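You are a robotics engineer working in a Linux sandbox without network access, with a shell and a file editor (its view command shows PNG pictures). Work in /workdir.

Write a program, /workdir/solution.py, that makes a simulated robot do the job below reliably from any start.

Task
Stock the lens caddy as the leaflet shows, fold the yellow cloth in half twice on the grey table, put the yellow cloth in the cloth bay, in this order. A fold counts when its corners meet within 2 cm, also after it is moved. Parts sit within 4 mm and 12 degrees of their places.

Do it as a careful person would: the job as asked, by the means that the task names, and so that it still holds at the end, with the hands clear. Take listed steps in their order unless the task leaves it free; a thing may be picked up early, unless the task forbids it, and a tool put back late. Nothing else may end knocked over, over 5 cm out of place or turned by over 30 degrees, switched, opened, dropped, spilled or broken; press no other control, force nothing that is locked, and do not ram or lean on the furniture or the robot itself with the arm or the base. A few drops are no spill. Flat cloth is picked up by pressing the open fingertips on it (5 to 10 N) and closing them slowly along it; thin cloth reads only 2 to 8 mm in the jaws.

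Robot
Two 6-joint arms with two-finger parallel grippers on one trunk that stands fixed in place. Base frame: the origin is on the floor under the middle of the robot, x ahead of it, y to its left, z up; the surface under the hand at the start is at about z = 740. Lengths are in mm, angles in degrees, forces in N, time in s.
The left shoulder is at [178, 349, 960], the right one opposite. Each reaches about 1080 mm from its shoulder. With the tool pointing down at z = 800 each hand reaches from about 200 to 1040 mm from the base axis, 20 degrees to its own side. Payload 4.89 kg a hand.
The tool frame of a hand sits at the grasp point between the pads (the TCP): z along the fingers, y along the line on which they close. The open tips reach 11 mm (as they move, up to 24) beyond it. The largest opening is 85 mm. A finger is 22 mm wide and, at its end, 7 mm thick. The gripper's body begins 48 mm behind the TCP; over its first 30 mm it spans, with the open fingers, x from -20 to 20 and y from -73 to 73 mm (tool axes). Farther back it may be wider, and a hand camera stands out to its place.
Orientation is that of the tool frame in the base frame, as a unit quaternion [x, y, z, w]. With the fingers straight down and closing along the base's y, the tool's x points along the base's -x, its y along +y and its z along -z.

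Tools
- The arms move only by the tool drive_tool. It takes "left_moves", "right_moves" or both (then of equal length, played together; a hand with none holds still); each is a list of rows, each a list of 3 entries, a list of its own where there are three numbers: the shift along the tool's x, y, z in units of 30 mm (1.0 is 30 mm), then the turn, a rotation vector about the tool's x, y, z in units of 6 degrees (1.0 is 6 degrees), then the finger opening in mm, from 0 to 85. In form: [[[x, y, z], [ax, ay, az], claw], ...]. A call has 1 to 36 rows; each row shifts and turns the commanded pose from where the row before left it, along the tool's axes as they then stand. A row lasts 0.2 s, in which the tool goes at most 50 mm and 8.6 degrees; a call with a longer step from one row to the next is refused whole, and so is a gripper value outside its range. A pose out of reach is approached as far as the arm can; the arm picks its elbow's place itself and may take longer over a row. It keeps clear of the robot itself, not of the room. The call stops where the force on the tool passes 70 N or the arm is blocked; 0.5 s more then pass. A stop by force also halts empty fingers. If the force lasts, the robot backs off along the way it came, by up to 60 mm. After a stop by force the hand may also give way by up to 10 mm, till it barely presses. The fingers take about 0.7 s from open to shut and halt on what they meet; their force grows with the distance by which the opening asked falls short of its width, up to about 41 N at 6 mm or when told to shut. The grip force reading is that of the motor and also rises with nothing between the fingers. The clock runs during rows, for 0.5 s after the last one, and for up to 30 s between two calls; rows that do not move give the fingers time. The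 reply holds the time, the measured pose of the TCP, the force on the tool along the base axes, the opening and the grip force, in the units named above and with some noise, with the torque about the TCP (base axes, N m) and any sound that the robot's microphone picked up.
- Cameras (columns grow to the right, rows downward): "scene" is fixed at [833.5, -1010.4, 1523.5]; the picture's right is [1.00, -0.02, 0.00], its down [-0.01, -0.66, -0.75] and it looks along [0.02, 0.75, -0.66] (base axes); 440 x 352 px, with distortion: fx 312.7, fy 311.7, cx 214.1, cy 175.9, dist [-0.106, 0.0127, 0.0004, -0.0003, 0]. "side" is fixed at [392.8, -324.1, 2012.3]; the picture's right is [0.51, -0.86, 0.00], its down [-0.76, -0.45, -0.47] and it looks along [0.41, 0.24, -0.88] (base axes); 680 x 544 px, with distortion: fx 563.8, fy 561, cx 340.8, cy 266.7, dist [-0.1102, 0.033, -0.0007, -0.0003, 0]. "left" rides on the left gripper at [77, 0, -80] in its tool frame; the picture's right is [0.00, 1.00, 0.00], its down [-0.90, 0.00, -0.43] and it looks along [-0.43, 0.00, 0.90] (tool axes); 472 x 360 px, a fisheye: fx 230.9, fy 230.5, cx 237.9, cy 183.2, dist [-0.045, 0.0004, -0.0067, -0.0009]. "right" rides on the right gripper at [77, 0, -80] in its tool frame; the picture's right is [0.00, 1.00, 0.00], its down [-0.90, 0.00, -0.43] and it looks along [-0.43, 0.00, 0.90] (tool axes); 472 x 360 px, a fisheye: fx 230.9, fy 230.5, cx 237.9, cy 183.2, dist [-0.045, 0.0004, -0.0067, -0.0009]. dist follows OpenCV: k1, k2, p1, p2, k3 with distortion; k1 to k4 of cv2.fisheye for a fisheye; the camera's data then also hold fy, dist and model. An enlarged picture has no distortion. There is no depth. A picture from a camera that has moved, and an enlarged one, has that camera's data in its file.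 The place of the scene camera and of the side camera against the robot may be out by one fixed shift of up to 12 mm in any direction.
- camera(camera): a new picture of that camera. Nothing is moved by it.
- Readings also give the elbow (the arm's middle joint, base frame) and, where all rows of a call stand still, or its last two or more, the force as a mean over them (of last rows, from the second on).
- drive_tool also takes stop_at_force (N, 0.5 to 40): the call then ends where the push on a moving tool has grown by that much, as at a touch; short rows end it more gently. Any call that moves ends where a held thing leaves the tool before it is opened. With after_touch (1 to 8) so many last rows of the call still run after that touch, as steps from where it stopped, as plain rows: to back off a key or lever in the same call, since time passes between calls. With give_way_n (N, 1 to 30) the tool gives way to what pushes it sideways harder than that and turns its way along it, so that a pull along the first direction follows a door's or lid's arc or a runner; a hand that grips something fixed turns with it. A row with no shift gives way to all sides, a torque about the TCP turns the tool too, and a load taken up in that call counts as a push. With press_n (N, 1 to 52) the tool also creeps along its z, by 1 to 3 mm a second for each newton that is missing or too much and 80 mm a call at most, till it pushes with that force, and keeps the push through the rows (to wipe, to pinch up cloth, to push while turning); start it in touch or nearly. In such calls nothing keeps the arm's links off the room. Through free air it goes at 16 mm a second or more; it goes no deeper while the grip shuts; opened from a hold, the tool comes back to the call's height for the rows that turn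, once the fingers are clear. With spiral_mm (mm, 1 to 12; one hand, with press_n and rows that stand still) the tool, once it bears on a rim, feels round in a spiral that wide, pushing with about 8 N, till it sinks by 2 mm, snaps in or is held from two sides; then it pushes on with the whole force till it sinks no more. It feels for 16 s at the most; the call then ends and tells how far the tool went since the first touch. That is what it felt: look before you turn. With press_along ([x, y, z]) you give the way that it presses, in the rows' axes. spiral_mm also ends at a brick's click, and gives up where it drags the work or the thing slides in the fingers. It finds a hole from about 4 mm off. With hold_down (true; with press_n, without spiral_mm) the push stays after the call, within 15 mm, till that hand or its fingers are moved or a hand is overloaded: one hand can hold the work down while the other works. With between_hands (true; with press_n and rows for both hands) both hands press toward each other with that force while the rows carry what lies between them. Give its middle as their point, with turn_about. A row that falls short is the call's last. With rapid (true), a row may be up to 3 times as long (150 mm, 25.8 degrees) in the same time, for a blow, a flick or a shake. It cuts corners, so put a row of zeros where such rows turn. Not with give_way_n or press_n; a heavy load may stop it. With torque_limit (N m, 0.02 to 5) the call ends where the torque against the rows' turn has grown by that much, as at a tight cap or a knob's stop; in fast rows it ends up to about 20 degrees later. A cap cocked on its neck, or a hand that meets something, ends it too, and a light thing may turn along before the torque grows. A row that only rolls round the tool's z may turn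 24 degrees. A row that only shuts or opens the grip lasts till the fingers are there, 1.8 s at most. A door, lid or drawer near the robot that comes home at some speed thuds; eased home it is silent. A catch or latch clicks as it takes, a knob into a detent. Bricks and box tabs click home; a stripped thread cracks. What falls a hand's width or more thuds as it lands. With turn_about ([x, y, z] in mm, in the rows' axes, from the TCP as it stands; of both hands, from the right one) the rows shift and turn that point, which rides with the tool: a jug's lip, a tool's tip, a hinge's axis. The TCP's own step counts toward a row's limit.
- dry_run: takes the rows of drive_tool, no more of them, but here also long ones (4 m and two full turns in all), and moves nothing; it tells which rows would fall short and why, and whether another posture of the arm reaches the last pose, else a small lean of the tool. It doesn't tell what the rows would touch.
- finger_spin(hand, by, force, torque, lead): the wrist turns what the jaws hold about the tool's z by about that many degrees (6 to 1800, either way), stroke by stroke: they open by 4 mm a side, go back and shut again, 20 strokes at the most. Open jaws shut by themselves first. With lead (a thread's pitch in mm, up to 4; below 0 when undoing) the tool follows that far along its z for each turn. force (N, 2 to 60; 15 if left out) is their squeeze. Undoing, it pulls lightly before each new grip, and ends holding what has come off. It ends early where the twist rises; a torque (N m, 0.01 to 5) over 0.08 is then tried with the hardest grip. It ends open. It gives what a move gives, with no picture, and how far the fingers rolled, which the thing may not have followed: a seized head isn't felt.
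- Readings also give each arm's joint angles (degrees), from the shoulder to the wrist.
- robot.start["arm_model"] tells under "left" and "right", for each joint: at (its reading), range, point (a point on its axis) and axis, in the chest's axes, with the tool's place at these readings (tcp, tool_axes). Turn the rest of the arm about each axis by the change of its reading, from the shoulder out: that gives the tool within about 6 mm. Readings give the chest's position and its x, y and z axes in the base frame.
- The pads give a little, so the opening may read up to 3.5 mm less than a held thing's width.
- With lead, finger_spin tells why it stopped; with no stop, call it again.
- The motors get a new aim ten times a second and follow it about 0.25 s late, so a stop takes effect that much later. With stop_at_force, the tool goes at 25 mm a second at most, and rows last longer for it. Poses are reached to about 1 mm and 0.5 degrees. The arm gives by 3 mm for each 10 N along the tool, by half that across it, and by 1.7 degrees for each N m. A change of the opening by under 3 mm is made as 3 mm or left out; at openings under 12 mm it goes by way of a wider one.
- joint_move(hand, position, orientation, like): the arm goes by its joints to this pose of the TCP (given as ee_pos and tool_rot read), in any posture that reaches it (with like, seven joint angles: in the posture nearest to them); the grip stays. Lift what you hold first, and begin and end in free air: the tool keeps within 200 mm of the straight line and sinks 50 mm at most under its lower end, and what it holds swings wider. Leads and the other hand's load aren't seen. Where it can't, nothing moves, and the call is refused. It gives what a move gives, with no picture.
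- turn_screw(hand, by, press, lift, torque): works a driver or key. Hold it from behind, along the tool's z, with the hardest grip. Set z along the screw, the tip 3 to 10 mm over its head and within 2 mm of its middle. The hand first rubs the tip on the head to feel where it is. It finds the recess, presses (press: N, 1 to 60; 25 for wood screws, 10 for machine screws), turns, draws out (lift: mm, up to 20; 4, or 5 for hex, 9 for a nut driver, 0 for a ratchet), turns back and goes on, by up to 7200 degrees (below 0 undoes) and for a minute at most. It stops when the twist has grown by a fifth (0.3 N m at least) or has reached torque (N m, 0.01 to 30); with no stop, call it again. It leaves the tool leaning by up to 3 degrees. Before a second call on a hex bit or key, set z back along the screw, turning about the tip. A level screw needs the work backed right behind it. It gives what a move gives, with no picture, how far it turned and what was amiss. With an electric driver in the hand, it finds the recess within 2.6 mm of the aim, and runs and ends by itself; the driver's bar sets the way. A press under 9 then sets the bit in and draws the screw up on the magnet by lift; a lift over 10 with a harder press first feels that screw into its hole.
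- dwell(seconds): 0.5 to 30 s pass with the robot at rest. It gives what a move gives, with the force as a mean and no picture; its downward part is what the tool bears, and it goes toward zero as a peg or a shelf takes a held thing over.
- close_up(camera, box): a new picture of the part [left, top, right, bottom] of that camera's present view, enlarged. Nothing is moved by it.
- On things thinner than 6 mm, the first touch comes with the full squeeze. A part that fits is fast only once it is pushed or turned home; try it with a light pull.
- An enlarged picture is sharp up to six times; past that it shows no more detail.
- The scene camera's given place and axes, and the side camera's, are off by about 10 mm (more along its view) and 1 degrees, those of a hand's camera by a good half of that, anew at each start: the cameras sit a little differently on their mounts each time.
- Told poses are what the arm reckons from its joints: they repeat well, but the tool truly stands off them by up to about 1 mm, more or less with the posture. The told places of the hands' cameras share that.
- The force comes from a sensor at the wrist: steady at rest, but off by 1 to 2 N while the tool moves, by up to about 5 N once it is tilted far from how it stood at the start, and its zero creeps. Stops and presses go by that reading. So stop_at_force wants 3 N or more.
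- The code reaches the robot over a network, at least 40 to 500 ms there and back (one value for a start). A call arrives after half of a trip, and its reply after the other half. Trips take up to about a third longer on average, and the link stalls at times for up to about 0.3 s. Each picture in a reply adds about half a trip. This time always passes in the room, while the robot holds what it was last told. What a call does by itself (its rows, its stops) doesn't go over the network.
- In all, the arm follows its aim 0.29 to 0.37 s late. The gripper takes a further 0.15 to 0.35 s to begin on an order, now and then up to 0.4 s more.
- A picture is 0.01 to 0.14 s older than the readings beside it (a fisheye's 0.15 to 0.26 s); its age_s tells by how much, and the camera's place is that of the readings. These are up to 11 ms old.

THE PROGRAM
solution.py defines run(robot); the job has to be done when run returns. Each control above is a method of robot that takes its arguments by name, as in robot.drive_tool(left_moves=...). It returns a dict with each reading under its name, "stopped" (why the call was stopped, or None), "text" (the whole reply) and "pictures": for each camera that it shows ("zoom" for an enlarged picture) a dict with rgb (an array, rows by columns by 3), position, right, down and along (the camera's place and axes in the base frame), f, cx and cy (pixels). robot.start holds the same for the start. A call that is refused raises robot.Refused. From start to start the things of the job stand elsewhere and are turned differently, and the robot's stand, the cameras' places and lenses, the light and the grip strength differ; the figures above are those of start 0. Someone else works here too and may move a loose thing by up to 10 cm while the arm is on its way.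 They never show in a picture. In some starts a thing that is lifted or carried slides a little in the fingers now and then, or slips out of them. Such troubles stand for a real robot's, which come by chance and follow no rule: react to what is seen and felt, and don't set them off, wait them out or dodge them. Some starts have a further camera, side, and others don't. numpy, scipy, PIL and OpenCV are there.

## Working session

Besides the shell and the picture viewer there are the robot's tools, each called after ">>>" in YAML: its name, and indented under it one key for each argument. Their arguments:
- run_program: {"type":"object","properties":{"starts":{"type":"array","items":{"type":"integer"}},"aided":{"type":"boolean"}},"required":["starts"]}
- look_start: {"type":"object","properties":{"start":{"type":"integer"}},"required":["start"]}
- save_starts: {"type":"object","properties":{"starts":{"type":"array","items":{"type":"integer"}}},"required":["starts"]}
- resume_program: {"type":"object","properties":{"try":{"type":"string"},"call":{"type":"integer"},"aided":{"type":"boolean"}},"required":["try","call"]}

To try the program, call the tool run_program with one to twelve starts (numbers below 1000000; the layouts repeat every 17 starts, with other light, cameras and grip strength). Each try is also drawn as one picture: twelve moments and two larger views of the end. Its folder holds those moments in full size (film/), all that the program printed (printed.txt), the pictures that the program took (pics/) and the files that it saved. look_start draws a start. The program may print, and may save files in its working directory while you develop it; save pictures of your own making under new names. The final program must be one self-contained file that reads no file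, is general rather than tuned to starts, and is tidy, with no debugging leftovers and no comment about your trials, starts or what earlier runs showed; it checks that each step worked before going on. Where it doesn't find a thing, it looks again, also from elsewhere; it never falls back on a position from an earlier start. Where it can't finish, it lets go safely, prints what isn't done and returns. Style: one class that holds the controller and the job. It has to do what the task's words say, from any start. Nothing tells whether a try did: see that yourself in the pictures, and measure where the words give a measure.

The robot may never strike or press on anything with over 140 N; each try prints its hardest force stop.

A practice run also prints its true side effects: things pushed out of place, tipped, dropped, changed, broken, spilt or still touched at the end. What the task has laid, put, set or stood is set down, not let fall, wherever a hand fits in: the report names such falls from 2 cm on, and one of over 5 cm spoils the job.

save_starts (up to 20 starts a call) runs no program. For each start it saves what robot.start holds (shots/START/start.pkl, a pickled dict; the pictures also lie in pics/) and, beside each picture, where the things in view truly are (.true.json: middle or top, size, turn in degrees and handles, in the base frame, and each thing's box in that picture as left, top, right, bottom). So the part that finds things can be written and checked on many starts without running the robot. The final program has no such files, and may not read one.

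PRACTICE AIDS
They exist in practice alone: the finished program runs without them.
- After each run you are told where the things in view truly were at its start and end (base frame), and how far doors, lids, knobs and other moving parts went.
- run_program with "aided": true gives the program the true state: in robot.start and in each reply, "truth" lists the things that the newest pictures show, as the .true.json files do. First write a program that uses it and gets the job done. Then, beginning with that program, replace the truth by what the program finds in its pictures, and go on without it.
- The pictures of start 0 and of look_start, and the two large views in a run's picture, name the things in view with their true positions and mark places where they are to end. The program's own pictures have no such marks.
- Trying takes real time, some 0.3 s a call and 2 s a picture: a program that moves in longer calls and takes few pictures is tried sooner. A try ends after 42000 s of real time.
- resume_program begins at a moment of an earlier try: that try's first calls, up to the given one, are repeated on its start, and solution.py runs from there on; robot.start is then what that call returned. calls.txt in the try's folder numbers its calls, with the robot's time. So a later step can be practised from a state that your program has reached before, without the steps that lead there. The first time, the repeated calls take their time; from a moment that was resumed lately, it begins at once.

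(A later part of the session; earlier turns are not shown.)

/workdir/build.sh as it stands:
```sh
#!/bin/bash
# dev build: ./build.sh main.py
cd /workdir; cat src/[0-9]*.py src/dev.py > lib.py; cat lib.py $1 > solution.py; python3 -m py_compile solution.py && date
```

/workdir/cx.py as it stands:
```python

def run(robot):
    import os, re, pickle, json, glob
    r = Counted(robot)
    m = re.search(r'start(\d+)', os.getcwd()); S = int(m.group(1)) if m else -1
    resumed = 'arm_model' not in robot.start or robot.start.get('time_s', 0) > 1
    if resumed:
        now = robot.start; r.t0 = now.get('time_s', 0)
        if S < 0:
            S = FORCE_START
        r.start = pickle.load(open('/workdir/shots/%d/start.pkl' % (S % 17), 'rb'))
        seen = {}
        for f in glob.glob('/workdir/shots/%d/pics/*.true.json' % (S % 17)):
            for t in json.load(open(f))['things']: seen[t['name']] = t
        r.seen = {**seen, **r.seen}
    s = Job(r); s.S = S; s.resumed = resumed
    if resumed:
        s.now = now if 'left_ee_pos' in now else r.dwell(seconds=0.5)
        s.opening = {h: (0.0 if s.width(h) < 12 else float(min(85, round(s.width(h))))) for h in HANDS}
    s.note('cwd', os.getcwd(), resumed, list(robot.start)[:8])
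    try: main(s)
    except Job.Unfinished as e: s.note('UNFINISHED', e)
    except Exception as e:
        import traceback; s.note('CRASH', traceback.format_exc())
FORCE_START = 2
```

View /tmp/a.png

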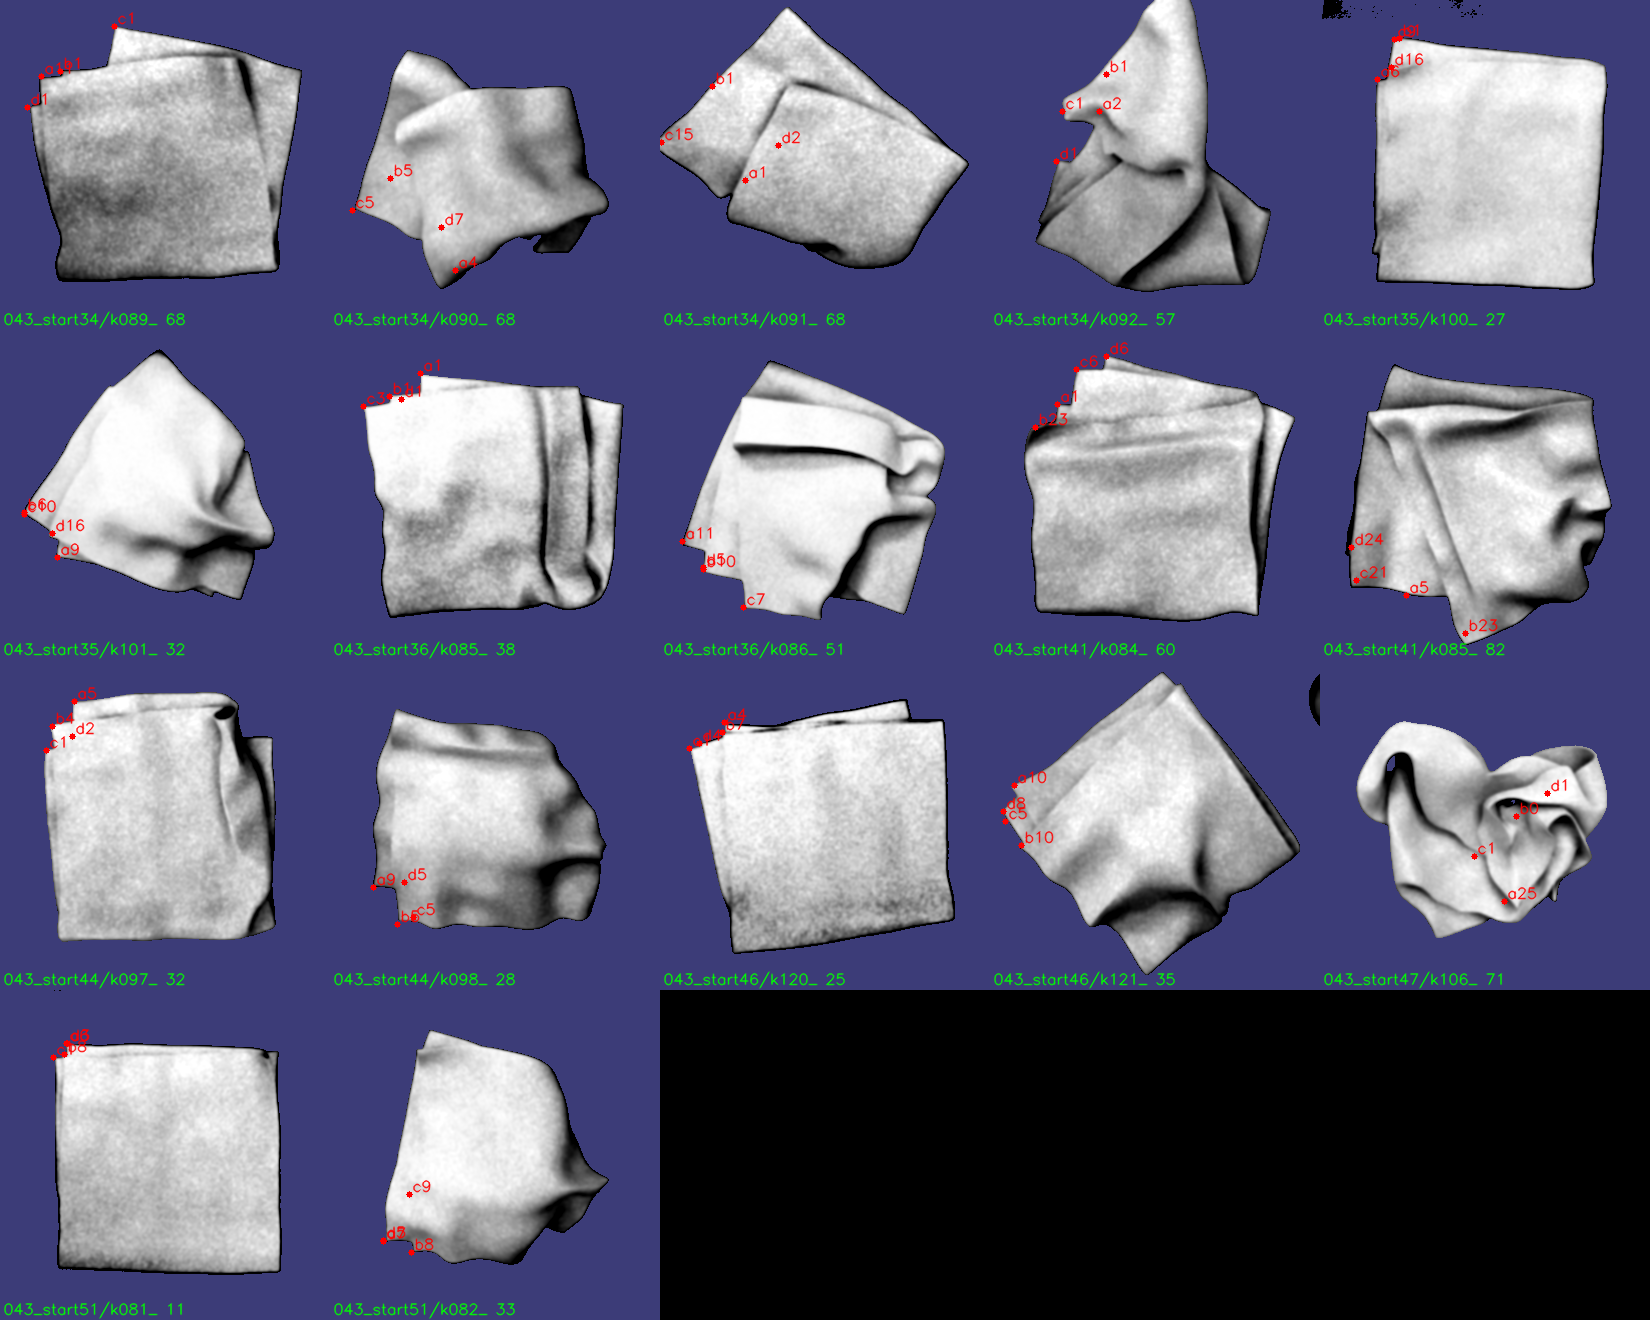

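```bash
cd /workdir; ls; wc -l src/*.py; cat b.sh
```

```text
__pycache__
at.sh
b.sh
base.py
build.sh
cal0.py
cal1.py
cal2.py
cx.py
dec.py
dec2.py
devlib.py
e0.py
e1.py
e10.py
e11.py
e12.py
e13.py
e14.py
e15.py
e16.py
e2.py
e3.py
e4.py
e5.py
e6.py
e7.py
e8.py
e9.py
ed.py
ex.py
ex_stock.py
lg.sh
lib.py
mock.py
mont.py
mounts005.pkl
pics
runs
seq.py
shots
show.sh
solution.py
sq.py
src
src_old_1900
src_old_2120
src_old_2150
start0
t1.py
t10.py
t11.py
t12.py
t13.py
t2.py
t20.py
t21.py
t22.py
t23.py
t24.py
t25.py
t26.py
t27.py
t3.py
t30.py
t31.py
t32.py
t33.py
t34.py
t35.py
t36.py
t4.py
t40.py
t41.py
t42.py
t43.py
t44.py
t45.py
t46.py
t5.py
t6.py
t7.py
t8.py
t9.py
v.py
   126 src/00_head.py
    36 src/05_init.py
   197 src/10_motion.py
    44 src/15_room.py
   240 src/20_camera.py
    66 src/25_table.py
    92 src/30_caddy.py
    63 src/40_shapes.py
   211 src/45_spot.py
   307 src/50_stock.py
    55 src/55_arms.py
   171 src/60_cloth_see.py
   218 src/65_cloth_hands.py
   174 src/70_spread.py
   112 src/75_fold.py
    71 src/80_job.py
   120 src/dev.py
  2303 total
#!/bin/bash
cd /workdir; cat cx.py ${1:-ex.py} > /tmp/m.py; ./build.sh /tmp/m.py
```

```bash
cd /workdir; cat src/00_head.py src/05_init.py src/10_motion.py src/15_room.py
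```

```text
"""Stock the lens caddy, fold the yellow cloth twice and lay it in the cloth bay.

Lengths are in mm and angles in degrees. A hand's pose is the array
[x, y, z, yaw, pitch, roll] in the base frame: at zero angles the fingers point
down, close along y and have the camera behind them; pitch leans the fingers
ahead and roll leans them to the left. A body is a pair (origin, rotation).
"""
from itertools import combinations, islice, product

import cv2
import numpy as np
from scipy import ndimage
from scipy.optimize import least_squares
from scipy.spatial.transform import Rotation

HANDS = ("left", "right")
WORKER = "left"
SIDE = {"left": 1.0, "right": -1.0}
OTHER = {"left": "right", "right": "left"}
HOME = {hand: np.array([430.0, SIDE[hand] * 480, 1080.0, 0, 0, 0]) for hand in HANDS}
UP = np.array([0.0, 0.0, 1.0])
AROUND = np.vstack([np.eye(3), -np.eye(3)])
FINGERS_DOWN = Rotation.from_quat([0, 1, 0, 0])
TABLE_Z = 740.0
TRAVEL_Z = 930.0
# A carried part's foot passes this high over the table: above the tallest part in its hole.
CARRY = 114.0
# Above this height the window's frame stands out over the table's back edge.
WINDOW_Z, WINDOW_FRAME = 1170.0, 40.0

# The hand's camera: its place and a line of sight that passes the fingers (tool frame).
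CAMERA_PLACE = np.array([77.0, 0.0, -80.0])
SIGHT = np.array([-0.17, 0.0, 0.985])
# Yaw, distance, lean and side step of the views that tell how a camera sits on its mount.
CALIBRATION_VIEWS = ((0, 310, 0, 130), (0, 310, 0, -130), (-60, 300, -20, 0), (-125, 220, 0, 0),
                     (0, 215, 0, 0), (0, 330, 25, 0), (70, 300, -15, 0), (125, 220, 0, 0))

# The arm: tool to wrist, the wrist's two offsets, and the span of the two long links.
WRIST_BACK, WRIST_ASIDE, WRIST_AHEAD, ARM_SPAN = 242.0, 134.0, 100.0, 817.0

# Balls (x, y, z in the tool frame, and radius) that fill a nearly shut hand and its camera.
HAND_BALLS = np.array([(0, y, z, radius) for z, aside, radius in ((8, 12, 16), (-20, 22, 22), (-55, 42, 26))
                       for y in (-aside, aside)]
                      + [(0, 0, -100, 46), (0, 0, -145, 46), (50, 0, -92, 26), (80, 0, -87, 32)], float)
ARM_GAP = 25.0
LEANS = [lean for lean in product(range(-48, 49, 8), repeat=2) if np.hypot(*lean) < 52]
# Both hands work best near this place.
WORKPLACE = np.array([450.0, 0.0, TABLE_Z])
# At this y the hands can stand one behind the other with the least lean.
FOLDING_LANE = -125.0

# The caddy, in its own frame: x across it, y towards the cloth bay, z up from the table.
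CADDY_HALF = np.array([91.0, 158.0])
CADDY_TOP, CADDY_FLOOR, FOAM_TOP = 27.5, 4.0, 22.0
FOAM_MIDDLE = np.array([0.0, -86.0, FOAM_TOP])
BAY_MIDDLE = np.array([0.0, 69.0, CADDY_FLOOR])
BAY_HALF = np.array([87.0, 85.0])

# The parts in the leaflet's order. hole: x, y and radius in the caddy's frame.
# profile: (height, radius, colour from there on) up the outline of the round part.
# hold: height of the fingertips over the part's foot, and the width that they meet.
# mark: the colour that tells the part from afar, if it has one, and the height of its middle.
PARTS = {
    "spare lens": dict(
        hole=(-55.0, -54.0, 27.0), hold=(26.0, 52.0), mark=("dusky", 32.0),
        profile=[(0, 25, "black"), (2, 26, "black"), (40.5, 26, "black"), (42, 24.5, "brown"),
                 (42, 21, "black"), (38, 21, "any")]),
    "air blower": dict(
        hole=(10.0, -54.0, 21.0), hold=(29.5, 39.0), mark=("orange", 32.0),
        profile=[(0, 17.5, "orange"), (6, 19.5, "orange"), (41.5, 19.5, "orange"), (55, 15.5, "orange"),
                 (63.5, 6.2, "black"), (98, 2, "black")]),
    "wipes tin": dict(
        hole=(64.0, -54.0, 16.0), hold=(34.0, 31.0), mark=(None, 28.0),
        profile=[(0, 15, "steel"), (23.5, 15, "white"), (44, 15, "steel"), (44, 15.5, "steel"),
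                 (54, 15.5, "steel"), (56, 14.8, "steel")]),
    "lens fluid bottle": dict(
        hole=(-64.0, -124.0, 17.0), hold=(30.0, 32.0), mark=("green", 34.0),
        profile=[(0, 16, "white"), (20.5, 16, "green"), (47, 16, "white"), (51.5, 16, "white"),
                 (58.5, 7.5, "green"), (72, 7.5, "green"), (80, 3.5, "green")]),
    "swab tube": dict(
        hole=(-15.0, -124.0, 13.0), hold=(50.0, 26.0), mark=("red", 72.0),
        profile=[(0, 12, "white"), (63.5, 12, "red"), (63.5, 13, "red"), (75, 13, "red"), (76, 12, "red")]),
    "lens brush": dict(
        hole=(27.0, -124.0, 10.0), hold=(28.0, 18.0), mark=("yellow", 22.0),
        profile=[(0, 9, "yellow"), (44, 9, "yellow"), (45, 7.5, "steel"), (57, 7.5, "brown"),
                 (68, 9.5, "brown"), (76, 7.5, "brown")]),
    "inspection torch": dict(
        hole=(68.0, -124.0, 12.0), hold=(44.0, 17.0), mark=("purple", 37.0),
        profile=[(0, 11, "purple"), (17.5, 11, "purple"), (26, 8.5, "purple"), (71, 8.5, "purple"),
                 (74, 7, "purple")]),
}
# The parts are sought this far from the table's left edge.
PARTS_REACH = 800.0
# A part that stops less than this above its place is in its hole and has only slid in the fingers.
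SUNK = 14.0
# How far the jaws shut past a part's width to hold it, and open past it to let it go.
SQUEEZE, RELEASE = 5.5, 8.0

# The cloth's side, and the opening with which the fingertips are set on it.
CLOTH, PINCH = 250.0, 32.0
# How high the hands come in over it, and how far it is drawn along the table.
HOVER, DRAG = 80.0, 45.0
# How high the fingertips hold it where it is drawn along and set down.
LOW = 12.0
# The fingertips' way over the bay's wall: ahead of the bay's middle, and above the table.
OVER_WALL = ((-125, 32), (-105, 44), (-62, 44), (-10, 22), (50, CADDY_FLOOR + LOW))
# How often in all it may be handled.
MOST_STEPS = 60

# The leaflet's easel: half its width, its depth, and how far back and up its top edge lies.
EASEL_HALF, EASEL_DEPTH, EASEL_TOP = 210.0, 195.0, np.array([150.0, 0.0, 265.0])

# Hue range, least saturation and least brightness (the table's is 1) of each colour.
COLOURS = {
    "red": (-15, 12, 0.4, 0.3), "orange": (13, 33, 0.55, 0.35), "yellow": (36, 68, 0.36, 0.2),
    "green": (120, 165, 0.29, 0.25), "blue": (200, 236, 0.4, 0.15), "violet": (242, 268, 0.22, 0.05),
    "purple": (272, 320, 0.3, 0.15),
}


class Job:
    """The controller of both arms and the job that they do."""

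    class Unfinished(Exception):
        """A step could not be done."""

    def __init__(self, robot):
        self.robot = robot
        self.now = robot.start
        chest = np.array(self.now["chest position"], float)
        self.shoulder = {hand: chest + self.now["arm_model"][hand]["point"][0] for hand in HANDS}
        self.opening = {hand: 85.0 for hand in HANDS}
        self.mount = {hand: np.zeros(6) for hand in HANDS}
        self.skews = {hand: [] for hand in HANDS}
        self.grey = {hand: np.full(3, 150.0) for hand in HANDS}
        self.lens = {}
        for hand in HANDS:
            pose, picture = self.pose(hand), self.now["pictures"][hand]
            back = self.attitude(pose).inv()
            self.lens[hand] = {**picture, **{key: back.apply(picture[key]) for key in ("right", "down", "along")},
                               "position": CAMERA_PLACE}
        self.table = None
        self.caddy = None
        self.parts = {}
        self.stocked = set()
        self.held = None
        self.in_hand = None
        self.heap = np.zeros((0, 3))
        self.leaflet = None
        self.clutter = np.zeros((0, 4))
        self.free = None
        self.pinched = {}
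        self.facing = 0.0
        self.released = []
        self.missed = []
        self.last_area = 0.0
        self.steps = []
        self.folds = 0
        self.open_side = 0
        self.stowed = False
        self.chance = np.random.default_rng(0)

    # ------------------------------------------------------------------ motion

    @staticmethod
    def attitude(pose):
        """The tool's rotation at a pose."""
        return Rotation.from_euler("ZYX", [pose[3], -pose[4], pose[5]], degrees=True) * FINGERS_DOWN

    @staticmethod
    def turn(angle):
        return Rotation.from_euler("z", angle, degrees=True)

    @staticmethod
    def heading(way):
        return np.degrees(np.arctan2(way[1], way[0]))

    @staticmethod
    def unit(way):
        return way / np.maximum(np.linalg.norm(way, axis=-1, keepdims=True), 1e-9)

    @staticmethod
    def wrap(angle, around=0.0):
        return (angle - around + 180.0) % 360.0 - 180.0 + around

    def bearing(self, hand, wrist):
        """The heading of the arm's plane when its wrist is at that point."""
        out = wrist[:2] - self.shoulder[hand][:2]
        aside = np.arcsin(min(1.0, WRIST_ASIDE / np.linalg.norm(out)))
        return self.heading(out) + SIDE[hand] * np.degrees(aside)

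    def pose(self, hand):
        """The measured pose of a hand."""
        return self.pose_of(hand, self.now[hand + "_ee_pos"], Rotation.from_quat(self.now[hand + "_tool_rot"]))

    def pose_of(self, hand, place, rotation):
        yaw, pitch, roll = (rotation * FINGERS_DOWN.inv()).as_euler("ZYX", degrees=True)
        return np.r_[place, self.wrap(yaw, self.bearing(hand, np.asarray(place, float))), -pitch, roll]

    def spare_reach(self, hand, pose):
        """How much farther the arm could stretch at this pose; below zero it can't take it."""
        along = self.attitude(pose).apply(UP)
        wrist = pose[:3] - WRIST_BACK * along
        bearing = self.bearing(hand, wrist)
        if abs(pose[3] - bearing) > 155:
            return -100.0
        aside = self.turn(bearing).apply([0.0, 1.0, 0.0])
        link = wrist - WRIST_AHEAD * self.unit(np.cross(along, aside)) - self.shoulder[hand]
        span = np.linalg.norm(link - (link @ aside) * aside)
        return min(ARM_SPAN - 10 - span, span - 220)

    def outward(self, hand, point, yaw):
        """The pitch and roll that lean a hand at this yaw away from its shoulder by one degree."""
        return self.turn(-yaw).apply(self.unit((point - self.shoulder[hand]) * [1, 1, 0]))[:2]

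    def within_reach(self, hand, pose):
        """The pose, leaning out as far as the arm needs to take it."""
        out = np.r_[0, 0, 0, 0, self.outward(hand, pose[:3], pose[3])]
        return next((pose + more * out for more in range(40) if self.spare_reach(hand, pose + more * out) > -3), pose)

    def drive(self, rows, **options):
        """Plays rows for one or both hands; returns why they were stopped, or None."""
        for first in range(0, len(next(iter(rows.values()))), 36):
            moves = {hand + "_moves": rows[hand][first:first + 36] for hand in rows}
            self.now = self.robot.drive_tool(**moves, **options)
            if self.now["stopped"]:
                self.note("stop", self.now["stopped"][:110])
                return self.now["stopped"]
        return None

    def still(self, hand, count):
        return [[[0, 0, 0], [0, 0, 0], float(self.opening[hand])]] * count

    def move(self, ways, step=45.0, rest=0, **options):
        """Takes the hands together through their lists of poses, by step mm a row at most.

        Returns why they didn't get to the end, or None.
        """
        at = {hand: self.pose(hand) for hand in ways}
        rows = {hand: [] for hand in ways}
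        for goals in zip(*ways.values()):
            legs = [self.within_reach(hand, goal) - at[hand] for hand, goal in zip(ways, goals)]
            count = max(1, *(int(np.ceil(max(np.linalg.norm(leg[:3]) / step, np.abs(leg[3:]).sum() / 8)))
                             for leg in legs))
            for hand, leg in zip(ways, legs):
                for _ in range(count):
                    back = self.attitude(at[hand]).inv()
                    at[hand] = at[hand] + leg / count
                    swing = (back * self.attitude(at[hand])).as_rotvec(degrees=True)
                    rows[hand].append([(back.apply(leg[:3] / count) / 30).tolist(),
                                       (swing / 6).tolist(), float(self.opening[hand])])
        stopped = self.drive({hand: rows[hand] + self.still(hand, rest) for hand in ways}, **options)
        short = max(np.linalg.norm(self.pose(hand)[:3] - at[hand][:3]) for hand in ways)
        if short > 6 and not stopped: self.note("SHORT", short, *[x for hand in ways for x in (self.pose(hand), at[hand], self.spare_reach(hand, self.pose(hand)))], self.now["text"][:200])  # DEV
        return stopped or ("fell short" if short > 12 else None)

    def go(self, hand, *poses, **options):
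        return self.move({hand: poses}, **options)

    def settle(self, hand, pose):
        """Takes up what a move has left between the hand and its goal."""
        for _ in range(3):
            miss = np.abs(self.pose(hand) - pose)
            if miss[:3].max() < 0.3 and miss[3:].max() < 0.3:
                break
            self.go(hand, pose, step=10.0)

    def way_to(self, hand, pose, height):
        """Poses that lead up, across above everything on the table and round the other arm to the pose; or None."""
        here, other = self.pose(hand), self.limbs(OTHER[hand], self.pose(OTHER[hand]))

        def gaps(at):
            balls = self.limbs(hand, at)
            return np.array([self.apart(balls, other), self.apart(balls, self.clutter)])

        least = np.min([[ARM_GAP, 0], np.maximum([5, -20], gaps(pose) - 3), gaps(here) - 3], 0)
        ends = np.array([here, pose], float)
        ends[:, 2] = np.maximum(ends[:, 2], height)
        cramped = None
        for attempt in range(200):
            back = 20 * (attempt % 10)
            across = list(ends - [back, 0, 0, 0, 0, 0])
            if attempt >= 10:
                detour = np.r_[self.chance.random(3) * [-100, SIDE[hand] * 300, 150], 0, 0, 0]
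                across.insert(1, across[0] + self.chance.random() * (ends[1] - ends[0]) + detour)
            way = [self.raised(here, min(70, ends[0, 2] - here[2])), *across, pose]
            reached = all(self.fits(hand, at, -8) for at in self.passed(across))
            if reached or back == 180 and cramped is None:
                if all((gaps(at) > least).all() for at in self.passed([here, *way])):
                    if reached:
                        return way[0 if back else 1:]
                    cramped = way
        return cramped

    @staticmethod
    def passed(way):
        """Poses all along a way."""
        return np.vstack([np.linspace(first, second, 2 + int(np.abs(second - first) @ [1, 1, 1, 3, 4, 4] / 45))
                          for first, second in zip(way, way[1:])])

    def travel(self, hand, pose, height=TRAVEL_Z, **options):
        """Takes a hand to a pose over everything on the table, parking the other if that is in the way.

        Returns why it didn't get there, or None.
        """
        for _ in range(4):
            way = self.way_to(hand, pose, height)
            if way is not None:
                stopped = self.go(hand, *way, **options)
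                if stopped:
                    self.go(hand, self.raised(self.pose(hand), 60))
                return stopped
            aside = self.way_to(OTHER[hand], HOME[OTHER[hand]], TRAVEL_Z)
            self.note("OTHER IN THE WAY", hand, self.pose(hand), pose, self.pose(OTHER[hand]), aside is not None)
            if aside is None:
                self.part_arms()
            else:
                self.go(OTHER[hand], *aside)
        return "blocked"

    def part_arms(self):
        """Draws the arms away from each other in small steps, each towards its own side."""
        for _ in range(6):
            steps = []
            for _ in range(60):
                poses = {hand: self.pose(hand) + np.r_[self.chance.uniform(-35, 35), SIDE[hand] * self.chance.uniform(0, 50),
                                                       self.chance.uniform(0, 20), 0, 0, 0] for hand in HANDS}
                balls = [self.limbs(*hand) for hand in poses.items()]
                if all(self.fits(*hand, -8) for hand in poses.items()) and self.apart(np.vstack(balls), self.clutter) > 0:
                    steps.append((self.apart(*balls), poses))
            if steps:
                self.move({hand: [pose] for hand, pose in max(steps, key=lambda step: step[0])[1].items()}, step=25.0)

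    def stands_at(self, hand, pose):
        return np.abs(self.pose(hand) - pose).max() < 5

    def assemble(self, poses):
        """Takes each hand to its pose, or parks it if it has none; tells whether they are there."""
        for hand in 2 * sorted(HANDS[::-1], key=lambda hand: hand in poses):
            if not self.stands_at(hand, poses.get(hand, HOME[hand])):
                self.travel(hand, poses.get(hand, HOME[hand]))
        return all(self.stands_at(hand, pose) for hand, pose in poses.items())

    @staticmethod
    def raised(pose, by):
        return pose + np.array([0, 0, by, 0, 0, 0.0])

    def jaws(self, openings, rows=2):
        self.opening.update(openings)
        self.drive({hand: self.still(hand, rows) for hand in openings})

    def width(self, hand):
        return self.now[hand + "_gripper_width"]

    def park(self, hand):
        """Draws a hand back to its own side, out of the other's way and view."""
        if not self.stands_at(hand, HOME[hand]):
            self.travel(hand, HOME[hand])

    # ------------------------------------------------------ room round the hand

    @staticmethod
    def tip_length(opening):
        """How far the fingertips reach beyond the tool point at this opening."""
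        return np.interp(opening, [0, 20, 35, 50, 65, 85], [24.3, 23.8, 22.7, 20.7, 17.5, 11.0])

    def hand_boxes(self, opening):
        """Fingers (eight boxes), palm, body and camera as low and high corners in the tool frame."""
        tip, pad = self.tip_length(opening), opening / 2
        finger = [((-11, pad, tip - 18), (11, pad + 8, tip)),
                  ((-13, pad, tip - 36), (13, pad + 15, tip - 18)),
                  ((-18, pad, tip - 50), (18, pad + 24, tip - 36)),
                  ((-20, max(pad - 10, 0), -78), (20, max(pad + 31, 62), tip - 50))]
        mirrored = [((a[0], -b[1], a[2]), (b[0], -a[1], b[2])) for a, b in finger]
        body = [((-20, -40, -78), (20, 40, -48)), ((-42, -50, -200), (42, 50, -78)),
                ((42, -25, -112), (102, 25, -62))]
        return np.array(finger + mirrored + body, float)

    def corners(self, pose, opening):
        """The corners of the hand's boxes in the base frame."""
        boxes = self.hand_boxes(opening)
        picks = np.indices((2, 2, 2)).reshape(3, -1).T
        return pose[:3] + self.attitude(pose).apply(boxes[:, picks, [0, 1, 2]].reshape(-1, 3))

    def fits(self, hand, pose, margin=0.0, opening=None):
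        """Whether the arm can take the pose and stay this far off the wall behind the table."""
        if self.spare_reach(hand, pose) < min(margin, 0):
            return False
        if self.table is None:
            return True
        wrist = pose[:3] - WRIST_BACK * self.attitude(pose).apply(UP)
        points = np.vstack([self.corners(pose, opening or self.opening[hand]), wrist + [70, 0, 60]])
        frame = np.where(points[:, 2] > WINDOW_Z, WINDOW_FRAME, 0.0)
        return (points[:, 0] + frame).max() < self.table[1][0] - margin

    def gap(self, pose, opening, points):
        """The least distance from the hand to any of these points."""
        local = self.attitude(pose).inv().apply(points - pose[:3])
        local = local[np.linalg.norm(local, axis=1) < 230][:, None]
        boxes = self.hand_boxes(opening)
        outside = np.maximum(np.maximum(boxes[:, 0] - local, local - boxes[:, 1]), 0)
        return np.linalg.norm(outside, axis=-1).min(initial=100.0)
```

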